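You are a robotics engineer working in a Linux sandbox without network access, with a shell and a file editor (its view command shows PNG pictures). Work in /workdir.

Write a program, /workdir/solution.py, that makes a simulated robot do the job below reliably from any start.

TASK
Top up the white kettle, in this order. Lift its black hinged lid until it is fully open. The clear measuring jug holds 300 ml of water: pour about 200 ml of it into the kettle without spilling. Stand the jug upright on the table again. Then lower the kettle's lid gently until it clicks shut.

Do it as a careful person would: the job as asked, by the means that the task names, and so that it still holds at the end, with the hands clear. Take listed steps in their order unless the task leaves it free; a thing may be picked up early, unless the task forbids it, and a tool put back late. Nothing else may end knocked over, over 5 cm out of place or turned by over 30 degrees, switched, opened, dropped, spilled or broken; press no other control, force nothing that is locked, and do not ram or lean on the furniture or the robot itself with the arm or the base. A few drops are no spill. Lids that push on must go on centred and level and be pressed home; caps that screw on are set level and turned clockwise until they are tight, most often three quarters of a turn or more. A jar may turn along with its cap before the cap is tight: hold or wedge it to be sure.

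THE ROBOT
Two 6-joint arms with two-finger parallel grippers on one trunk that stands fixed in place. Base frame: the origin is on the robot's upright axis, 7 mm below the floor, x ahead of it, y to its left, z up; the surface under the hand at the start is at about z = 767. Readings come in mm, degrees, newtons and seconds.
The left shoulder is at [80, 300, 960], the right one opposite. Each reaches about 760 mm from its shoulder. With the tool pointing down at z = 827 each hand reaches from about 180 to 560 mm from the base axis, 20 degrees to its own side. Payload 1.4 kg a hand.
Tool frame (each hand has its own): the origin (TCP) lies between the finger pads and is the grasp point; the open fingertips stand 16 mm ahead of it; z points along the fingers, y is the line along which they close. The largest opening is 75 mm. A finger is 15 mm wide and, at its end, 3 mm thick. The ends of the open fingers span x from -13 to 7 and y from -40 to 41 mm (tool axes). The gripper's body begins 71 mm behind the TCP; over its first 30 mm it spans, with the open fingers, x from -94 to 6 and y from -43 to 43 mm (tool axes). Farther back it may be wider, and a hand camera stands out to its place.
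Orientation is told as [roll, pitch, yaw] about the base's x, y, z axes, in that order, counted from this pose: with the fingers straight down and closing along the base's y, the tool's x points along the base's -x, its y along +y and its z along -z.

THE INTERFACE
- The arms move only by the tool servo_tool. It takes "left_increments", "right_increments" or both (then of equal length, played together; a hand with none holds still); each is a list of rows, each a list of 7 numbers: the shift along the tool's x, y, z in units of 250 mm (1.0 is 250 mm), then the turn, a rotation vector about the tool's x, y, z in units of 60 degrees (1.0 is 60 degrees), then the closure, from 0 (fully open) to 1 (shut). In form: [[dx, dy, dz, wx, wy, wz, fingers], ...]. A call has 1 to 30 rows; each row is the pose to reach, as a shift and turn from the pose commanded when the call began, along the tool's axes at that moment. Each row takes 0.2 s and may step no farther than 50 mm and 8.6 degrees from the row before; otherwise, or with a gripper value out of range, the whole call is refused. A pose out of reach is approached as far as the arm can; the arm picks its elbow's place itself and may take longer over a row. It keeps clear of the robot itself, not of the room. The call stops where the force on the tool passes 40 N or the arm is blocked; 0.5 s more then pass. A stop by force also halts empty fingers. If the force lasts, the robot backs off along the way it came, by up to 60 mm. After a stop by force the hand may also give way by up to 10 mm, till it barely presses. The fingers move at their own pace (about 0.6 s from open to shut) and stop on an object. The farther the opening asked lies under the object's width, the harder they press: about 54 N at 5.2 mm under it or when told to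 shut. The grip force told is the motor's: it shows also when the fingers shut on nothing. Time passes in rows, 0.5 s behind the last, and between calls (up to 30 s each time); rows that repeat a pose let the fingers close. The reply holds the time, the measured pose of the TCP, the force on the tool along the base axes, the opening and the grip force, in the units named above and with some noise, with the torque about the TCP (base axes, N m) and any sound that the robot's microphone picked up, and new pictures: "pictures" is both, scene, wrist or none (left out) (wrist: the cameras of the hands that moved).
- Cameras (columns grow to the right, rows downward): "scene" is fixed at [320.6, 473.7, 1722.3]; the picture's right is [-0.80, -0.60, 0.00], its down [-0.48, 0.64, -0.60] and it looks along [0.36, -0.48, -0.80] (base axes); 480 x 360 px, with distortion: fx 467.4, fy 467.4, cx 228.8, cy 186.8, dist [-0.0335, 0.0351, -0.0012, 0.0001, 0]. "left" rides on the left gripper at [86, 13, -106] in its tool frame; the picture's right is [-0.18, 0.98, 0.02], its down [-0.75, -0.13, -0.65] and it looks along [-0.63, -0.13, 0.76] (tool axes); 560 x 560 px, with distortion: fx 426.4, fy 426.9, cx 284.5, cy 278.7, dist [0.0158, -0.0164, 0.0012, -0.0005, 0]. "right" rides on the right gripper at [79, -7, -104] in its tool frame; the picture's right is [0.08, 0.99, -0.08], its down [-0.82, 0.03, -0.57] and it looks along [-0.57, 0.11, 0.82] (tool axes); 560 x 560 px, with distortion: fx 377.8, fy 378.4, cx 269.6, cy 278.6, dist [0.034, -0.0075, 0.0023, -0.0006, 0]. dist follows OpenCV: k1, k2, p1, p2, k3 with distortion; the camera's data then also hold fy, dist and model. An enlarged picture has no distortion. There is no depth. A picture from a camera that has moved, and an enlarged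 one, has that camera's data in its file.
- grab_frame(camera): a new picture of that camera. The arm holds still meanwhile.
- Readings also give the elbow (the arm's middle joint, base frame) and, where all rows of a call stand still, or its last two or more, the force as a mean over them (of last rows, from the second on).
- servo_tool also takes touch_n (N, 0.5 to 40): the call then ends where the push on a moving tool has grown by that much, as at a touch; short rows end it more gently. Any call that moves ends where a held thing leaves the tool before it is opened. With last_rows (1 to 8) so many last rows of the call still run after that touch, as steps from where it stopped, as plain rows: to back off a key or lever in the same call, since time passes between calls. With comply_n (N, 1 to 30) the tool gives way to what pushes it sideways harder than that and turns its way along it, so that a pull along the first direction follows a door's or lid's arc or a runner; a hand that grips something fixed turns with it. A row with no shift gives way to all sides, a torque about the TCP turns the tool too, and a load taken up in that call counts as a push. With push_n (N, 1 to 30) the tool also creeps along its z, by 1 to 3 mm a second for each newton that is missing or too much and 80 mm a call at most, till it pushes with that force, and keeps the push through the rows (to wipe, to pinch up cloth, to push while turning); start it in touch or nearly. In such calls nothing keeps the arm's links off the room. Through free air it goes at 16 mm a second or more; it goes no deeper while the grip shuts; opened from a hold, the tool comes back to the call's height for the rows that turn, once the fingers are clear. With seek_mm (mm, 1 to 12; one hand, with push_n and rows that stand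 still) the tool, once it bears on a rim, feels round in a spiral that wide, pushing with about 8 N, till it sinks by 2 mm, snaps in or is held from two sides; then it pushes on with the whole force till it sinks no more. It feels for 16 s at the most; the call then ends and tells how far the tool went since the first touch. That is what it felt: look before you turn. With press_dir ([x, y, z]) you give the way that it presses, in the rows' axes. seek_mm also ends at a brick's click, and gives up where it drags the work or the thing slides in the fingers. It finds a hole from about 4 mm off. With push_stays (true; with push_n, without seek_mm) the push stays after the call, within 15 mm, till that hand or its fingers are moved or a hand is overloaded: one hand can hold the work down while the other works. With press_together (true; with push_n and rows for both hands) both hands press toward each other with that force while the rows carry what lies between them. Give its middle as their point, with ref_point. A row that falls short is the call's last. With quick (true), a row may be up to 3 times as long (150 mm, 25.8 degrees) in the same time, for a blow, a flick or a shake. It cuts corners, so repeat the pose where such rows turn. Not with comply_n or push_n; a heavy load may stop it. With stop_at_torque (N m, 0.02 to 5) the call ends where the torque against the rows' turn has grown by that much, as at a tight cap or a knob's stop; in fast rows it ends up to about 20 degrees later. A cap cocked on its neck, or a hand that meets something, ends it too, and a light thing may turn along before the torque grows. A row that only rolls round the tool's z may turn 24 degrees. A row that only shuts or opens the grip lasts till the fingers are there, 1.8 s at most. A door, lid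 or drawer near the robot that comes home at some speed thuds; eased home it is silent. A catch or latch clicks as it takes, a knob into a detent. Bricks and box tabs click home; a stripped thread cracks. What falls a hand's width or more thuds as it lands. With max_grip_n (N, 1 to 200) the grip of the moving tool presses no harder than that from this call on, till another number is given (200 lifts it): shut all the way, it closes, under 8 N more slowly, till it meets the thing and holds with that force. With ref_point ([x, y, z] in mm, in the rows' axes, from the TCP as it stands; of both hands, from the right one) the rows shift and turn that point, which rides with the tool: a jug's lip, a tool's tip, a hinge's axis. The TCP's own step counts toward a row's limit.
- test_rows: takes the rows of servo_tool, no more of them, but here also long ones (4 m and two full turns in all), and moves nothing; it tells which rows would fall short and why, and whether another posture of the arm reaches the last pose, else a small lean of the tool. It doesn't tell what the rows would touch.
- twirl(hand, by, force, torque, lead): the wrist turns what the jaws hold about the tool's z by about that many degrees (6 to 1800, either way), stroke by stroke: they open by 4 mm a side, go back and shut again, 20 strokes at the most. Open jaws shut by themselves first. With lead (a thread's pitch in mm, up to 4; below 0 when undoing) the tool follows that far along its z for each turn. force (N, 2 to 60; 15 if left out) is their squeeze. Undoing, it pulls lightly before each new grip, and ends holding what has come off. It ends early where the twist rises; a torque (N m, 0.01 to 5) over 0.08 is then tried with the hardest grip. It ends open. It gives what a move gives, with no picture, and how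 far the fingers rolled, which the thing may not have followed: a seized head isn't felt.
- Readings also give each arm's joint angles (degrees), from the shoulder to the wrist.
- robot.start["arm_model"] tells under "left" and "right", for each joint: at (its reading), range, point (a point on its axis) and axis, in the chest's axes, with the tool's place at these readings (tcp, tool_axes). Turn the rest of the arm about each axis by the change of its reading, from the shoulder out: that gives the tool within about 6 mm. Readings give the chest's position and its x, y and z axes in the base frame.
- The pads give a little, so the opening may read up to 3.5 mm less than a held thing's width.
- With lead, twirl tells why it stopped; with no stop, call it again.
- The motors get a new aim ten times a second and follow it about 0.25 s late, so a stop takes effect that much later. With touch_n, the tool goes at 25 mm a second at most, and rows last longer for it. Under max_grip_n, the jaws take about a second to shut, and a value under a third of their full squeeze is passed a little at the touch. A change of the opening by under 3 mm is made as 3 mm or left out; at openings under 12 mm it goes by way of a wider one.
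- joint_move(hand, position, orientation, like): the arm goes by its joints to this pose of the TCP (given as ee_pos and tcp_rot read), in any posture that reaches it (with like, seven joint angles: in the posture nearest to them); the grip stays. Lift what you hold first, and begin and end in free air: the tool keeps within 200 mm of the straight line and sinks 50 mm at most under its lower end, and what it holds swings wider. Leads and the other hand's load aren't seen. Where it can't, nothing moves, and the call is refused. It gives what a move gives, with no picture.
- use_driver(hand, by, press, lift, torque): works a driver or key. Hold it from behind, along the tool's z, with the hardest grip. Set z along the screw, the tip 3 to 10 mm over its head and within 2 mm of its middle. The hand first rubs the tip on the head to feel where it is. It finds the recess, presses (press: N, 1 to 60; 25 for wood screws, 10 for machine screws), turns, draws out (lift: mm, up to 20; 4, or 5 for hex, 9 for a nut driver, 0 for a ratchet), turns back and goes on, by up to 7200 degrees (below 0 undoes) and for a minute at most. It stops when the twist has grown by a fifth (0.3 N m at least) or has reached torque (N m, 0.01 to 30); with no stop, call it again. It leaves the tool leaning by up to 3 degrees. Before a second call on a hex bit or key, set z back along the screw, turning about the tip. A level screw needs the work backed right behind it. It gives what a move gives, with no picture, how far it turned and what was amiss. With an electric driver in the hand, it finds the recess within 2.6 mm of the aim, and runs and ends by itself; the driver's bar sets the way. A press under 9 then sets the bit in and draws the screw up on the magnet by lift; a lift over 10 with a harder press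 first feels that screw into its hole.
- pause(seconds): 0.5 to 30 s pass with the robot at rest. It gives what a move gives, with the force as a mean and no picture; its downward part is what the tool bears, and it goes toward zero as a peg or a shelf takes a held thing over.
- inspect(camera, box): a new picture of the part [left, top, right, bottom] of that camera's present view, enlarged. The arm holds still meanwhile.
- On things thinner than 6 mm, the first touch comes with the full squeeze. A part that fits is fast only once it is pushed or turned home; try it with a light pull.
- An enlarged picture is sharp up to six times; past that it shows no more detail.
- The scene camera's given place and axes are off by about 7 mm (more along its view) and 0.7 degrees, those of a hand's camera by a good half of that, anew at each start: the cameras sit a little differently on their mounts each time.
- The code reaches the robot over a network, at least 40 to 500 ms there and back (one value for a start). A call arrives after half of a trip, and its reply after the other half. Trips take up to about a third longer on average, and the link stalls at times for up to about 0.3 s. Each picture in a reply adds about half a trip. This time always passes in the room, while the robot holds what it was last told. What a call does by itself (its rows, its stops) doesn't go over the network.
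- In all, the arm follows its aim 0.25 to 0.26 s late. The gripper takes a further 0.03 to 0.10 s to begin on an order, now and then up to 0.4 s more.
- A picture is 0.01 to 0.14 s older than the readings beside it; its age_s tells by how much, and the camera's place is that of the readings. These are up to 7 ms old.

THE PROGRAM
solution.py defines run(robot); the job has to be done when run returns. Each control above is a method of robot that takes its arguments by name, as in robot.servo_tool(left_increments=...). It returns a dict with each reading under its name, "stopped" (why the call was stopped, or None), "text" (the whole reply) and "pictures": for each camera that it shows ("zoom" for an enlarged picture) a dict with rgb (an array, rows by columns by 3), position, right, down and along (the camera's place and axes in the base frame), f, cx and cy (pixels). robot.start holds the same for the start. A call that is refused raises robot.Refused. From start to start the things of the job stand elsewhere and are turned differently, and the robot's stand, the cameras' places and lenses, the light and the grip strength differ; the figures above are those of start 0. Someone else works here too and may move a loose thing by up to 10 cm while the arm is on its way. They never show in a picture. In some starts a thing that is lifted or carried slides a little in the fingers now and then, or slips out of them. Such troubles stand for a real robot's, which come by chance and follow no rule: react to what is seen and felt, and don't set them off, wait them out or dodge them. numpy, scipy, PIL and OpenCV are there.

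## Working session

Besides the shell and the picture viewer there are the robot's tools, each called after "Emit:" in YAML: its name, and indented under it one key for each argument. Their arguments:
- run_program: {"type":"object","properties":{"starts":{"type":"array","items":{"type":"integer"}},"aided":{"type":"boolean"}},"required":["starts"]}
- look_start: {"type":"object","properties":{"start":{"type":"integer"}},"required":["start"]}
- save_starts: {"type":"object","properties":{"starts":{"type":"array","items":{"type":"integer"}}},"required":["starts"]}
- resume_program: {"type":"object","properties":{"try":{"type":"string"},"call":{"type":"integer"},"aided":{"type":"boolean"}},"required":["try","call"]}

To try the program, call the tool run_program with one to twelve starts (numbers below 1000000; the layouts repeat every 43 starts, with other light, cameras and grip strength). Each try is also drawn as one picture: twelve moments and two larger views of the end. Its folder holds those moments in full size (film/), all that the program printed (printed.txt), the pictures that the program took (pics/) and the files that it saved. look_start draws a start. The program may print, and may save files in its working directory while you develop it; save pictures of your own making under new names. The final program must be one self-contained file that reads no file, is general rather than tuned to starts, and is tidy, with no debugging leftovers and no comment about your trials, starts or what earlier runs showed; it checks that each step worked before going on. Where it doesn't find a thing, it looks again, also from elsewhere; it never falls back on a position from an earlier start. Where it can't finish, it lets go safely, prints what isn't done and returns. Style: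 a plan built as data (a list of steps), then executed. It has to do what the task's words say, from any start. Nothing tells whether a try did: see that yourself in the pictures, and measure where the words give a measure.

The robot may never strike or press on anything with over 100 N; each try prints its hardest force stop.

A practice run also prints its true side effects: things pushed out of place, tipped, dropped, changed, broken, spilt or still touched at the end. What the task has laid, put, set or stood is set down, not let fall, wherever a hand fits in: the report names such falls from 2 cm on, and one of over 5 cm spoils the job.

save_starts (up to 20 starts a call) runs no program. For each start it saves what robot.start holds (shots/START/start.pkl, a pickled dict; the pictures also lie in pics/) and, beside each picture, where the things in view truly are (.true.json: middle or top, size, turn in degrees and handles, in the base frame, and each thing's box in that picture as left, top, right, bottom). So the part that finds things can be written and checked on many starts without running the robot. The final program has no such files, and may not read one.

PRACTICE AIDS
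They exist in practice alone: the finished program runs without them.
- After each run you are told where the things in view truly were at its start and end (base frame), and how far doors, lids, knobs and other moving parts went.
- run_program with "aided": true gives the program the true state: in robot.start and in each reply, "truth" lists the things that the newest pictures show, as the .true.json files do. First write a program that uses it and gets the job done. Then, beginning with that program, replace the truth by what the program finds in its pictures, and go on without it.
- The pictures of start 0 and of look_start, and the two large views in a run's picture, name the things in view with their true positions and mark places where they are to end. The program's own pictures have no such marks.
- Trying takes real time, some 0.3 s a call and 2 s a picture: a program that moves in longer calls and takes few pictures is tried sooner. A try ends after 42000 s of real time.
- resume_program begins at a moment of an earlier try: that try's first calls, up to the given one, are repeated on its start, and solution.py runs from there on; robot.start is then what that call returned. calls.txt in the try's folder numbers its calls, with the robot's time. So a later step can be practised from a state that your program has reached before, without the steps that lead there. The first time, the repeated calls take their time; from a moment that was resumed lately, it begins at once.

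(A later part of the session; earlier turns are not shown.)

Emit:
run_program:
  starts: [512944,490688,478137,969961,734159,724165,118883,805200,167765,921031,500648,103596]

```text
start 512944: the program ran to its end; ended at 317 s after 153 calls; force stops 0; side effects: none; picture: runs/055_start512944/film.png
truly, at the start (base frame, mm): kettle lid middle [498.0, 86.0, 960.0], turned to -0.0 degrees (shut 0.0, open 82.0); measuring jug middle [313.0, -117.0, 834.0], turned 73.0 degrees; kettle middle [525.0, 77.0, 859.0], turned -16.0 degrees; tea table top top [199.0, -585.0, 761.0], turned -47.0 degrees; spray bottle middle [582.0, -383.0, 889.0], turned -124.0 degrees; spray bottle trigger middle [602.0, -355.0, 975.0], turned to -0.0 degrees (shut 0.0, open 20.0); kettle switch middle [521.0, -22.0, 783.0], turned to -0.0 degrees (shut 0.0, open 14.0); microfibre cloth middle [161.0, -485.0, 764.0], its own corners [[173.0, -249.0, 765.0], [-66.0, -467.0, 766.0], [147.0, -710.0, 764.0], [386.0, -492.0, 764.0]], 100% lying open; sponge middle [538.0, -592.0, 778.0]
truly, at the end (base frame, mm): kettle lid middle [525.0, 73.0, 960.0], turned to -0.0 degrees (shut 0.0, open 82.0); measuring jug middle [315.0, -115.0, 834.0], turned 74.0 degrees; kettle middle [552.0, 67.0, 859.0], turned -11.0 degrees; tea table top top [199.0, -585.0, 761.0], turned -47.0 degrees; spray bottle trigger middle [602.0, -355.0, 975.0], turned to -0.0 degrees (shut 0.0, open 20.0)
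truly, parts that move: kettle lid turns from 0 (shut) to 82 (open) degrees: -0 at the start, -0 to 82 on the way, -0 at the end; spray bottle trigger turns from 0 (shut) to 20 (open) degrees: -0 at the start, -0 to -0 on the way, -0 at the end; kettle switch turns from 0 (shut) to 14 (open) degrees: -0 at the start, -0 to -0 on the way, 0 at the end
lift the lid: the check doesn't hold yet
Poured 203 of 282 ml; the jug stands and the lid is shut.

start 490688: the program ran to its end; ended at 328 s after 180 calls; force stops 0; side effects: none; picture: runs/055_start490688/film.png
truly, at the start (base frame, mm): kettle lid middle [607.0, 101.0, 963.0], turned to -0.0 degrees (shut 0.0, open 82.0); measuring jug middle [573.0, -225.0, 837.0], turned -12.0 degrees; kettle middle [593.0, 126.0, 863.0], turned 120.0 degrees; tea table top top [633.0, -562.0, 765.0], turned -5.0 degrees; microfibre cloth middle [538.0, -514.0, 768.0], its own corners [[387.0, -332.0, 768.0], [358.0, -654.0, 770.0], [679.0, -689.0, 768.0], [708.0, -367.0, 768.0]], 100% lying open; kettle switch middle [664.0, 195.0, 787.0], turned to -0.0 degrees (shut 0.0, open 14.0)
truly, at the end (base frame, mm): kettle lid middle [611.0, 106.0, 963.0], turned to -0.0 degrees (shut 0.0, open 82.0); measuring jug middle [512.0, -142.0, 837.0], turned -93.0 degrees; kettle middle [598.0, 130.0, 863.0], turned 119.0 degrees; tea table top top [633.0, -562.0, 765.0], turned -5.0 degrees
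truly, parts that move: kettle lid turns from 0 (shut) to 82 (open) degrees: -0 at the start, -0 to 82 on the way, -0 at the end; kettle switch turns from 0 (shut) to 14 (open) degrees: -0 at the start, -0 to -0 on the way, 0 at the end; spray bottle trigger turns from 0 (shut) to 20 (open) degrees: -0 at the start, -0 to -0 on the way, -0 at the end
Poured 194 of 291 ml; the jug stands and the lid is shut.

start 478137: the program ran to its end; ended at 448 s after 193 calls; force stops 0; side effects: none; picture: runs/055_start478137/film.png
truly, at the start (base frame, mm): kettle lid middle [479.0, 139.0, 951.0], turned to -0.0 degrees (shut 0.0, open 82.0); measuring jug middle [557.0, -86.0, 824.0], turned 95.0 degrees; kettle middle [476.0, 167.0, 850.0], turned 96.0 degrees; tea table top top [738.0, -535.0, 752.0], turned -2.0 degrees; kettle switch middle [570.0, 201.0, 774.0], turned to -0.0 degrees (shut 0.0, open 14.0); microfibre cloth middle [640.0, -493.0, 755.0], its own corners [[479.0, -320.0, 756.0], [468.0, -643.0, 757.0], [791.0, -660.0, 755.0], [802.0, -337.0, 755.0]], 100% lying open; kettle base middle [693.0, 260.0, 763.0], turned -100.0 degrees; spray bottle middle [768.0, -89.0, 881.0], turned -82.0 degrees; spray bottle trigger middle [763.0, -54.0, 968.0], turned to -0.0 degrees (shut 0.0, open 20.0)
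truly, at the end (base frame, mm): kettle lid middle [482.0, 141.0, 951.0], turned to -0.0 degrees (shut 0.0, open 82.0); measuring jug middle [502.0, -102.0, 824.0], turned 155.0 degrees; kettle middle [478.0, 169.0, 850.0], turned 98.0 degrees; tea table top top [738.0, -535.0, 752.0], turned -2.0 degrees
truly, parts that move: kettle lid turns from 0 (shut) to 82 (open) degrees: -0 at the start, -0 to 82 on the way, -0 at the end; kettle switch turns from 0 (shut) to 14 (open) degrees: -0 at the start, -0 to -0 on the way, 0 at the end; spray bottle trigger turns from 0 (shut) to 20 (open) degrees: -0 at the start, -0 to -0 on the way, -0 at the end
pour, and stand the jug: the left arm is at the end of its reach
Poured 219 of 285 ml; the jug stands and the lid is shut.

start 969961: the program ran to its end; ended at 304 s after 145 calls; force stops 0; side effects: none; picture: runs/055_start969961/film.png
truly, at the start (base frame, mm): kettle lid middle [456.0, 14.0, 955.0], turned to -0.0 degrees (shut 0.0, open 82.0); measuring jug middle [537.0, -266.0, 829.0], turned 59.0 degrees; kettle middle [454.0, 42.0, 855.0], turned 95.0 degrees; kettle switch middle [548.0, 75.0, 779.0], turned to -0.0 degrees (shut 0.0, open 14.0); microfibre cloth middle [555.0, -550.0, 760.0], its own corners [[409.0, -364.0, 760.0], [372.0, -685.0, 762.0], [692.0, -729.0, 760.0], [729.0, -407.0, 760.0]], 100% lying open; kettle base middle [712.0, 191.0, 768.0], turned -45.0 degrees; spray bottle middle [737.0, -153.0, 886.0], turned -73.0 degrees
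truly, at the end (base frame, mm): kettle lid middle [454.0, 19.0, 955.0], turned to -0.0 degrees (shut 0.0, open 82.0); measuring jug middle [541.0, -286.0, 829.0], turned -23.0 degrees; kettle middle [453.0, 47.0, 855.0], turned 93.0 degrees; tea table top top [649.0, -600.0, 757.0], turned -6.0 degrees
truly, parts that move: kettle lid turns from 0 (shut) to 82 (open) degrees: -0 at the start, -0 to 82 on the way, -0 at the end; kettle switch turns from 0 (shut) to 14 (open) degrees: -0 at the start, -0 to -0 on the way, 0 at the end; spray bottle trigger turns from 0 (shut) to 20 (open) degrees: -0 at the start, -0 to -0 on the way, -0 at the end
Poured 209 of 282 ml; the jug stands and the lid is shut.

start 734159: the program ran to its end; ended at 307 s after 149 calls; force stops 0; side effects: none; picture: runs/055_start734159/film.png
truly, at the start (base frame, mm): kettle lid middle [479.0, 139.0, 951.0], turned to -0.0 degrees (shut 0.0, open 82.0); measuring jug middle [557.0, -86.0, 824.0], turned 95.0 degrees; kettle middle [476.0, 167.0, 850.0], turned 96.0 degrees; kettle switch middle [570.0, 201.0, 774.0], turned to -0.0 degrees (shut 0.0, open 14.0); microfibre cloth middle [640.0, -493.0, 755.0], its own corners [[479.0, -320.0, 756.0], [468.0, -643.0, 757.0], [791.0, -660.0, 755.0], [802.0, -337.0, 755.0]], 100% lying open; kettle base middle [693.0, 260.0, 763.0], turned -100.0 degrees; spray bottle middle [768.0, -89.0, 881.0], turned -82.0 degrees; spray bottle trigger middle [763.0, -54.0, 968.0], turned to -0.0 degrees (shut 0.0, open 20.0)
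truly, at the end (base frame, mm): kettle lid middle [481.0, 140.0, 951.0], turned to -0.0 degrees (shut 0.0, open 82.0); measuring jug middle [509.0, -101.0, 824.0], turned 153.0 degrees; kettle middle [478.0, 168.0, 850.0], turned 98.0 degrees; tea table top top [738.0, -535.0, 752.0], turned -2.0 degrees
truly, parts that move: kettle lid turns from 0 (shut) to 82 (open) degrees: -0 at the start, -0 to 82 on the way, -0 at the end; kettle switch turns from 0 (shut) to 14 (open) degrees: -0 at the start, -0 to -0 on the way, 0 at the end; spray bottle trigger turns from 0 (shut) to 20 (open) degrees: -0 at the start, -0 to -0 on the way, -0 at the end
Poured 201 of 294 ml; the jug stands and the lid is shut.

start 724165: the program ran to its end; ended at 322 s after 144 calls; force stops 0; side effects: none; picture: runs/055_start724165/film.png
truly, at the start (base frame, mm): kettle lid middle [574.0, 27.0, 966.0], turned to -0.0 degrees (shut 0.0, open 82.0); measuring jug middle [515.0, -191.0, 839.0], turned 174.0 degrees; kettle middle [599.0, 15.0, 865.0], turned -23.0 degrees; tea table top top [744.0, -523.0, 767.0], turned -5.0 degrees; microfibre cloth middle [649.0, -476.0, 770.0], its own corners [[499.0, -292.0, 771.0], [468.0, -614.0, 772.0], [789.0, -651.0, 770.0], [820.0, -329.0, 770.0]], 100% lying open; kettle base middle [789.0, 279.0, 778.0], turned -118.0 degrees
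truly, at the end (base frame, mm): kettle lid middle [576.0, 25.0, 966.0], turned to -0.0 degrees (shut 0.0, open 82.0); measuring jug middle [539.0, -178.0, 839.0], turned 135.0 degrees; kettle middle [601.0, 14.0, 865.0], turned -23.0 degrees; tea table top top [744.0, -523.0, 767.0], turned -5.0 degrees
truly, parts that move: kettle lid turns from 0 (shut) to 82 (open) degrees: -0 at the start, -0 to 82 on the way, -0 at the end; spray bottle trigger turns from 0 (shut) to 20 (open) degrees: -0 at the start, -0 to -0 on the way, -0 at the end; kettle switch turns from 0 (shut) to 14 (open) degrees: -0 at the start, -0 to -0 on the way, 0 at the end
Poured 200 of 288 ml; the jug stands and the lid is shut.

start 118883: the program ran to its end; ended at 295 s after 143 calls; force stops 0; side effects: none; picture: runs/055_start118883/film.png
truly, at the start (base frame, mm): kettle lid middle [565.0, 164.0, 968.0], turned to -0.0 degrees (shut 0.0, open 82.0); measuring jug middle [603.0, -32.0, 841.0], turned -168.0 degrees; kettle middle [593.0, 167.0, 867.0], turned 7.0 degrees; tea table top top [714.0, -462.0, 769.0], turned 3.0 degrees; microfibre cloth middle [612.0, -429.0, 772.0], its own corners [[438.0, -269.0, 773.0], [455.0, -592.0, 774.0], [777.0, -582.0, 772.0], [761.0, -259.0, 772.0]], 100% lying open; kettle switch middle [629.0, 74.0, 791.0], turned to -0.0 degrees (shut 0.0, open 14.0)
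truly, at the end (base frame, mm): kettle lid middle [570.0, 163.0, 968.0], turned to -0.0 degrees (shut 0.0, open 82.0); measuring jug middle [565.0, -42.0, 841.0], turned -129.0 degrees; kettle middle [598.0, 166.0, 867.0], turned 8.0 degrees; tea table top top [714.0, -462.0, 769.0], turned 3.0 degrees
truly, parts that move: kettle lid turns from 0 (shut) to 82 (open) degrees: -0 at the start, -0 to 82 on the way, -0 at the end; kettle switch turns from 0 (shut) to 14 (open) degrees: -0 at the start, -0 to -0 on the way, 0 at the end; spray bottle trigger turns from 0 (shut) to 20 (open) degrees: -0 at the start, -0 to -0 on the way, -0 at the end
Poured 205 of 290 ml; the jug stands and the lid is shut.

start 805200: the program ran to its end; ended at 246 s after 115 calls; force stops 0; side effects: none; picture: runs/055_start805200/film.png
truly, at the start (base frame, mm): kettle lid middle [451.0, 45.0, 959.0], turned to -0.0 degrees (shut 0.0, open 82.0); measuring jug middle [616.0, -165.0, 833.0], turned 94.0 degrees; kettle middle [478.0, 53.0, 859.0], turned 17.0 degrees; tea table top top [745.0, -564.0, 761.0], turned -1.0 degrees; kettle switch middle [529.0, -32.0, 783.0], turned to -0.0 degrees (shut 0.0, open 14.0); kettle base middle [702.0, 224.0, 772.0], turned -107.0 degrees; microfibre cloth middle [646.0, -522.0, 764.0], its own corners [[486.0, -349.0, 764.0], [475.0, -672.0, 766.0], [798.0, -689.0, 764.0], [808.0, -365.0, 764.0]], 100% lying open; spray bottle middle [814.0, -198.0, 894.0], turned -109.0 degrees
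truly, at the end (base frame, mm): kettle lid middle [454.0, 43.0, 959.0], turned to -0.0 degrees (shut 0.0, open 82.0); measuring jug middle [621.0, -165.0, 833.0], turned 94.0 degrees; kettle middle [480.0, 52.0, 859.0], turned 18.0 degrees; tea table top top [745.0, -564.0, 761.0], turned -1.0 degrees
truly, parts that move: kettle lid turns from 0 (shut) to 82 (open) degrees: -0 at the start, -0 to 82 on the way, -0 at the end; kettle switch turns from 0 (shut) to 14 (open) degrees: -0 at the start, -0 to -0 on the way, 0 at the end; spray bottle trigger turns from 0 (shut) to 20 (open) degrees: -0 at the start, -0 to -0 on the way, -0 at the end
Poured 187 of 300 ml; the jug stands and the lid is shut.

start 167765: the program ran to its end; ended at 589 s after 325 calls; force stops 0; side effects: jug tipped; spilled 298 ml or g; jug was dropped, not set down; something was spilt; picture: runs/055_start167765/film.png
truly, at the start (base frame, mm): kettle lid middle [513.0, 107.0, 958.0], turned to -0.0 degrees (shut 0.0, open 82.0); measuring jug middle [537.0, -182.0, 832.0], turned 38.0 degrees; kettle middle [529.0, 130.0, 858.0], turned 56.0 degrees; kettle switch middle [622.0, 96.0, 782.0], turned to -0.0 degrees (shut 0.0, open 14.0); kettle base middle [753.0, 201.0, 771.0], turned -59.0 degrees
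truly, at the end (base frame, mm): kettle lid middle [542.0, 149.0, 1016.0], turned to 82.0 degrees (shut 0.0, open 82.0); kettle middle [530.0, 131.0, 858.0], turned 57.0 degrees; tea table top top [863.0, -594.0, 760.0], turned 6.0 degrees
truly, parts that move: kettle lid turns from 0 (shut) to 82 (open) degrees: -0 at the start, -0 to 82 on the way, 82 at the end; kettle switch turns from 0 (shut) to 14 (open) degrees: -0 at the start, -0 to -0 on the way, 0 at the end; spray bottle trigger turns from 0 (shut) to 20 (open) degrees: -0 at the start, -0 to -0 on the way, -0 at the end
pour, and stand the jug: the right arm stopped: stopped in row 9 (right hand): the held thing left the tool; the commanded pose is now the measured one
pour, and stand the jug: the right arm stopped: stopped in row 12 (right hand): the held thing left the tool; the commanded pose is now the measured one
pour, and stand the jug: the jug is nowhere to be seen
pour, and stand the jug: the jug is nowhere to be seen
pour, and stand the jug: the jug is nowhere to be seen
pour, and stand the jug: the jug is nowhere to be seen
Not done: pour, and stand the jug; lower the lid; click the lid shut; leave the kettle turned as it was; take the hands clear

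start 921031: the program ran to its end; ended at 321 s after 145 calls; force stops 0; side effects: none; picture: runs/055_start921031/film.png
truly, at the start (base frame, mm): kettle lid middle [446.0, 187.0, 962.0], turned to -0.0 degrees (shut 0.0, open 82.0); measuring jug middle [537.0, -107.0, 835.0], turned -5.0 degrees; kettle middle [439.0, 160.0, 861.0], turned -104.0 degrees; kettle switch middle [339.0, 161.0, 785.0], turned to -0.0 degrees (shut 0.0, open 14.0); microfibre cloth middle [635.0, -441.0, 766.0], its own corners [[452.0, -291.0, 767.0], [487.0, -613.0, 768.0], [808.0, -585.0, 766.0], [773.0, -263.0, 766.0]], 100% lying open; kettle base middle [624.0, 324.0, 774.0], turned -102.0 degrees
truly, at the end (base frame, mm): kettle lid middle [443.0, 181.0, 962.0], turned to -0.0 degrees (shut 0.0, open 82.0); measuring jug middle [503.0, -66.0, 835.0], turned 35.0 degrees; kettle middle [436.0, 154.0, 861.0], turned -102.0 degrees; tea table top top [738.0, -468.0, 763.0], turned 7.0 degrees; kettle switch middle [337.0, 151.0, 785.0], turned to 0.0 degrees (shut 0.0, open 14.0)
truly, parts that move: kettle lid turns from 0 (shut) to 82 (open) degrees: -0 at the start, -0 to 82 on the way, -0 at the end; kettle switch turns from 0 (shut) to 14 (open) degrees: -0 at the start, -0 to -0 on the way, 0 at the end; spray bottle trigger turns from 0 (shut) to 20 (open) degrees: -0 at the start, -0 to -0 on the way, -0 at the end
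Poured 208 of 291 ml; the jug stands and the lid is shut.

start 500648: the program ran to its end; ended at 254 s after 140 calls; force stops 0; side effects: none; picture: runs/055_start500648/film.png
truly, at the start (base frame, mm): kettle lid middle [506.0, 223.0, 966.0], turned to -0.0 degrees (shut 0.0, open 82.0); measuring jug middle [534.0, -11.0, 839.0], turned -161.0 degrees; kettle middle [519.0, 248.0, 865.0], turned 65.0 degrees; tea table top top [766.0, -471.0, 767.0], turned -1.0 degrees; microfibre cloth middle [667.0, -430.0, 770.0], its own corners [[504.0, -259.0, 771.0], [498.0, -582.0, 772.0], [820.0, -595.0, 770.0], [827.0, -272.0, 770.0]], 100% lying open; kettle switch middle [617.0, 228.0, 789.0], turned to -0.0 degrees (shut 0.0, open 14.0); kettle base middle [729.0, 320.0, 778.0], turned -68.0 degrees
truly, at the end (base frame, mm): kettle lid middle [508.0, 223.0, 966.0], turned to -0.0 degrees (shut 0.0, open 82.0); measuring jug middle [503.0, -51.0, 839.0], turned -138.0 degrees; kettle middle [520.0, 248.0, 865.0], turned 65.0 degrees; tea table top top [766.0, -471.0, 767.0], turned -1.0 degrees
truly, parts that move: kettle lid turns from 0 (shut) to 82 (open) degrees: -0 at the start, -0 to 82 on the way, -0 at the end; kettle switch turns from 0 (shut) to 14 (open) degrees: -0 at the start, -0 to -0 on the way, 0 at the end; spray bottle trigger turns from 0 (shut) to 20 (open) degrees: -0 at the start, -0 to -0 on the way, -0 at the end
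Poured 201 of 284 ml; the jug stands and the lid is shut.

start 103596: the program ran to its end; ended at 358 s after 181 calls; force stops 0; side effects: none; picture: runs/055_start103596/film.png
truly, at the start (base frame, mm): kettle lid middle [588.0, 167.0, 960.0], turned to -0.0 degrees (shut 0.0, open 82.0); measuring jug middle [722.0, -94.0, 834.0], turned -99.0 degrees; kettle middle [571.0, 189.0, 860.0], turned 130.0 degrees; tea table top top [725.0, -501.0, 762.0], turned 4.0 degrees; kettle switch middle [630.0, 269.0, 784.0], turned to -0.0 degrees (shut 0.0, open 14.0); microfibre cloth middle [624.0, -468.0, 765.0], its own corners [[448.0, -309.0, 765.0], [466.0, -632.0, 767.0], [789.0, -621.0, 765.0], [771.0, -298.0, 765.0]], 100% lying open
truly, at the end (base frame, mm): kettle lid middle [591.0, 172.0, 960.0], turned to -0.0 degrees (shut 0.0, open 82.0); measuring jug middle [590.0, -4.0, 834.0], turned -78.0 degrees; kettle middle [574.0, 194.0, 860.0], turned 128.0 degrees; tea table top top [725.0, -501.0, 762.0], turned 4.0 degrees
truly, parts that move: kettle lid turns from 0 (shut) to 82 (open) degrees: -0 at the start, -0 to 82 on the way, -0 at the end; kettle switch turns from 0 (shut) to 14 (open) degrees: -0 at the start, -0 to -0 on the way, 0 at the end; spray bottle trigger turns from 0 (shut) to 20 (open) degrees: -0 at the start, -0 to -0 on the way, -0 at the end
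Poured 196 of 287 ml; the jug stands and the lid is shut.
```

View /workdir/runs/055_start167765/film.png

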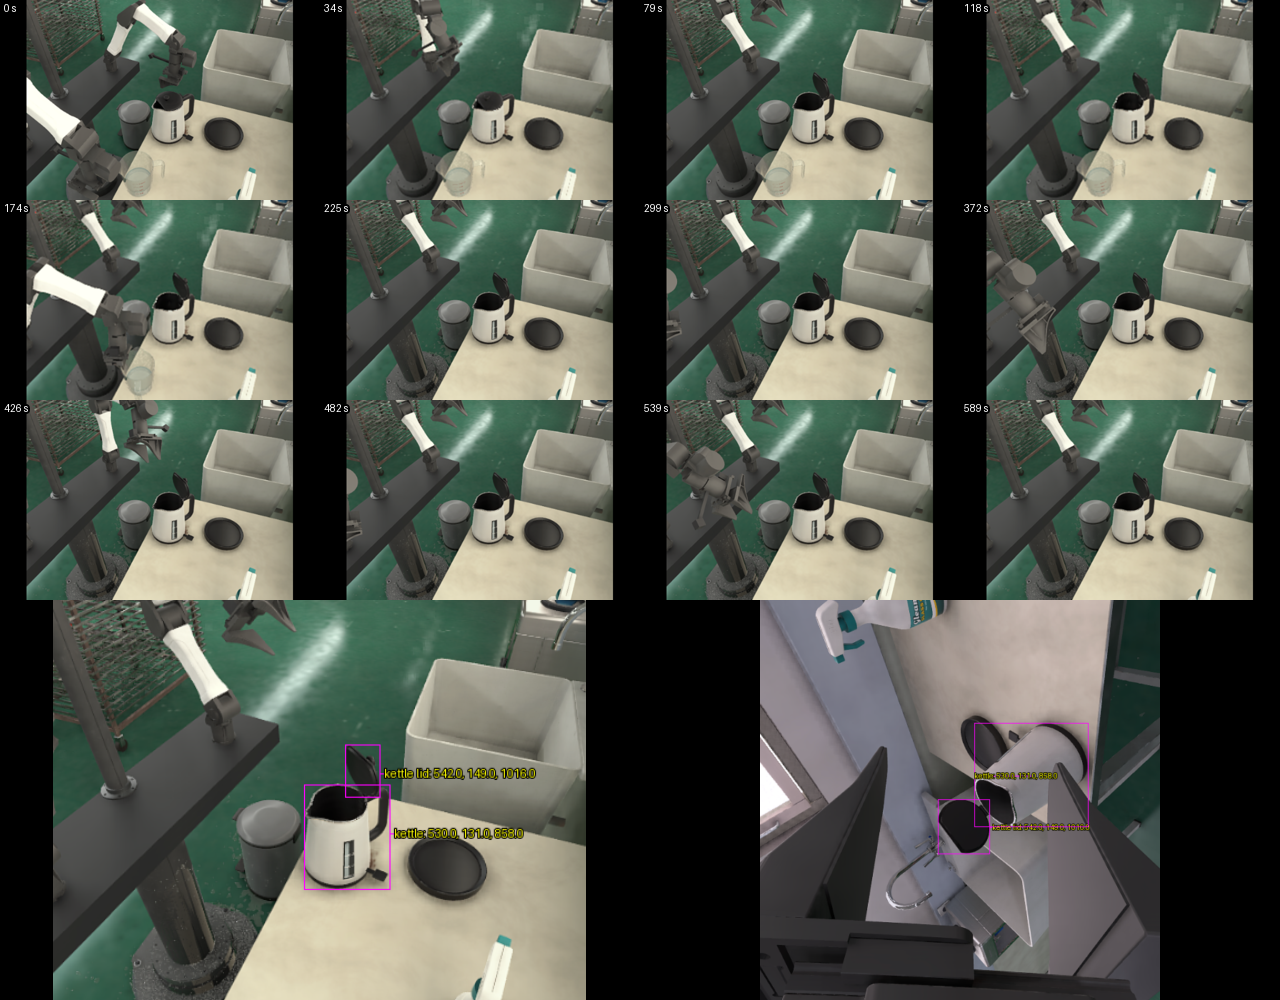

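```bash
cd /workdir/dev && python - <<'E'
import cv2,numpy as np
S=[512944,490688,478137,969961,734159,724165,118883,805200,167765,921031,500648,103596];ims=[]
for s in S:
    im=cv2.imread(f'/workdir/runs/055_start{s}/film.png')[600:1000,53:586];im=cv2.resize(im,(440,330),interpolation=cv2.INTER_AREA);cv2.putText(im,str(s),(4,20),0,.7,(0,0,255),2);ims.append(im)
cv2.imwrite('b.png',np.vstack([np.hstack(ims[i:i+4]) for i in (0,4,8)]))
E
ls ../runs/055_start478137/pics | grep -v json | tr '\n' ' ' | sed 's/.png//g' | cut -c300-1100; echo; sed -n 78,100p ../runs/055_start478137/calls.txt | tr '\n' ';'
```

```text
right 087_zoom 088_left 091_zoom 092_left 094_zoom 095_left 098_zoom 099_left 104_left 105_zoom 106_zoom 110_left 111_zoom 112_zoom 113_left 116_left 117_left 118_zoom 121_scene 123_left 124_zoom 134_scene 135_zoom 136_scene 137_zoom 139_left 140_zoom 143_zoom 144_left 146_zoom 147_left 152_left 153_zoom 154_zoom 157_left 159_zoom 160_zoom 161_left 163_left 164_left 165_zoom 172_left 173_zoom 176_scene 178_left 179_zoom 188_left 189_zoom 193_zoom 194_right 196_zoom 197_right 207_right 208_zoom 211_zoom 212_left 215_zoom 216_left 226_left 227_zoom 

78 185.9 s servo_tool;79 187.8 s servo_tool;80 190.9 s servo_tool;81 191.3 s grab_frame;82 191.9 s inspect;83 195.3 s inspect;84 202.4 s servo_tool;85 206.2 s servo_tool;86 206.5 s grab_frame;87 207.0 s inspect;88 209.9 s inspect;89 210.8 s grab_frame;90 214.4 s servo_tool;91 214.7 s grab_frame;92 215.6 s grab_frame;93 216.1 s inspect;94 220.2 s servo_tool;95 222.6 s servo_tool;96 222.9 s grab_frame;97 230.0 s servo_tool;98 230.3 s grab_frame;99 230.9 s inspect;100 236.3 s servo_tool;
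```

View /workdir/dev/b.png

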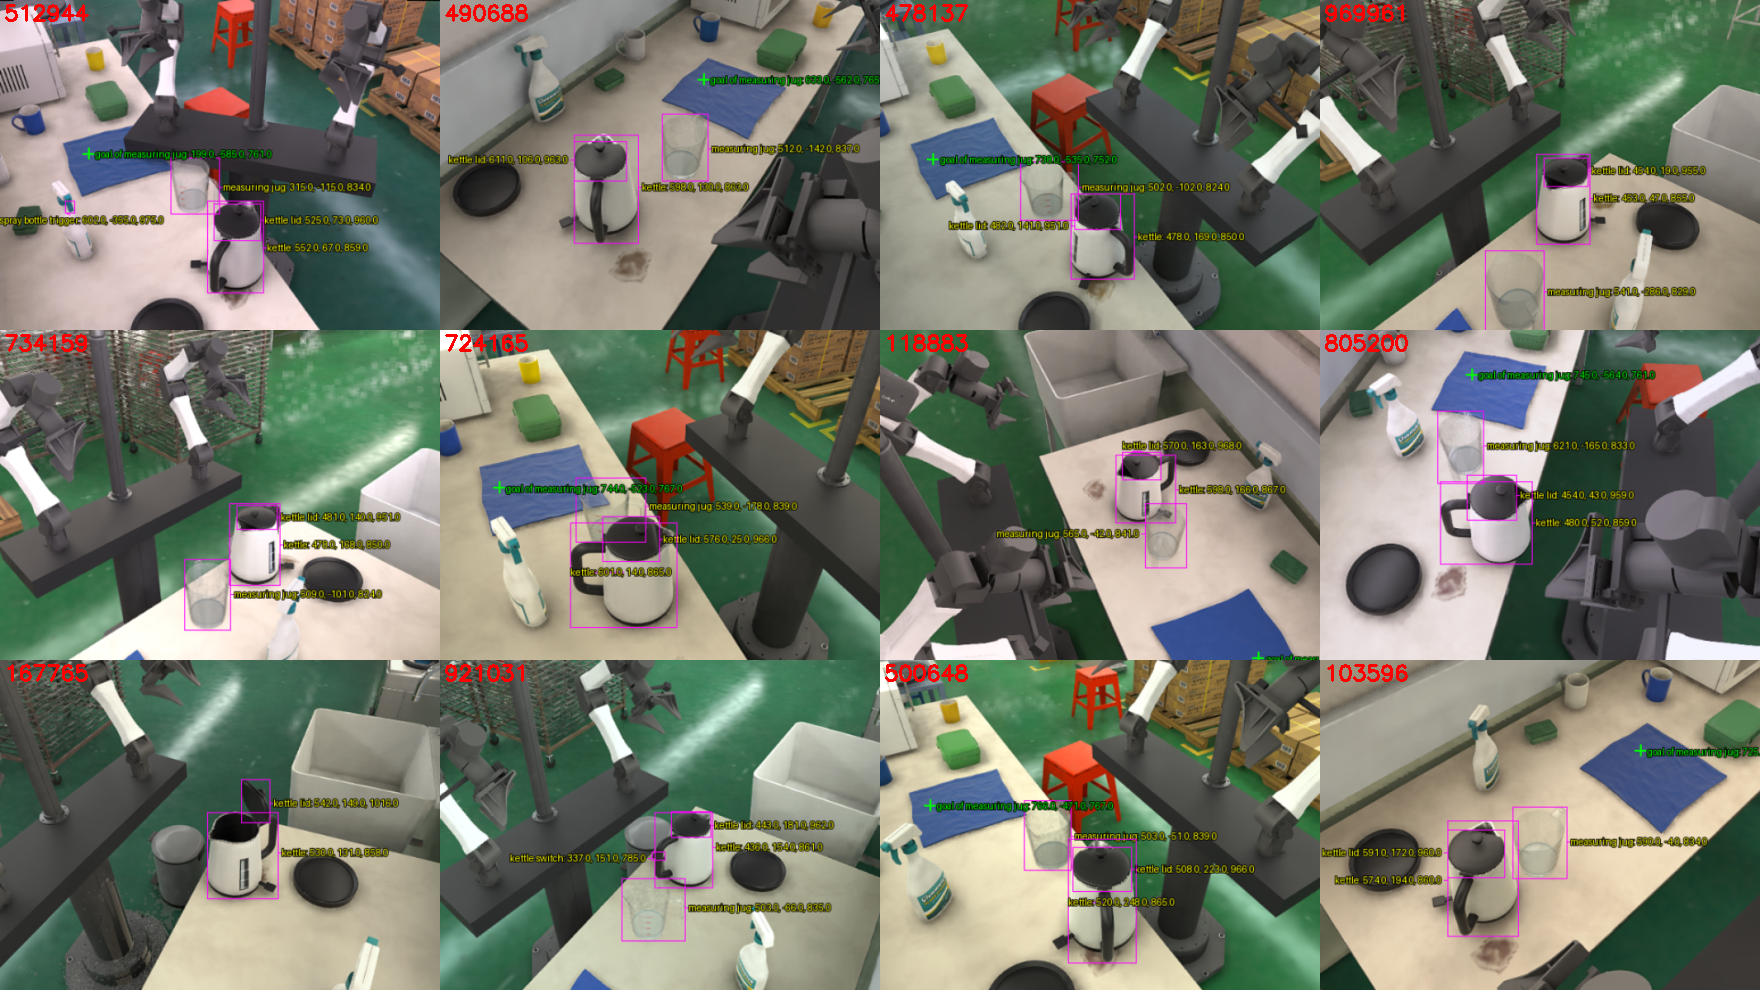

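```bash
cd /workdir && cmp solution.py runs/055_start103596/solution.py && echo "same as tried"; grep -n -i -E "open\(|pickle|truth|DEV|debug|trial|TODO|import " solution.py; awk 'length>120' solution.py | wc -l; python - <<'E'
import ast,re
s=open('/workdir/solution.py').read();t=ast.parse(s)
names=[n.name for n in ast.walk(t) if isinstance(n,(ast.FunctionDef,ast.ClassDef))]+[x.id for n in t.body if isinstance(n,ast.Assign) for g in n.targets for x in ast.walk(g) if isinstance(x,ast.Name)]
print('unused:',[n for n in names if len(re.findall(r'\b'+n+r'\b',s))<2 and not n.startswith('__')])
E
```

```text
same as tried
6:from collections import namedtuple
7:from heapq import heappop, heappush
9:import cv2
10:import numpy as np
11:from numpy.linalg import inv, norm
12:from scipy.spatial.transform import Rotation
1494:    def lid_is_open(self):
0
unused: []
```

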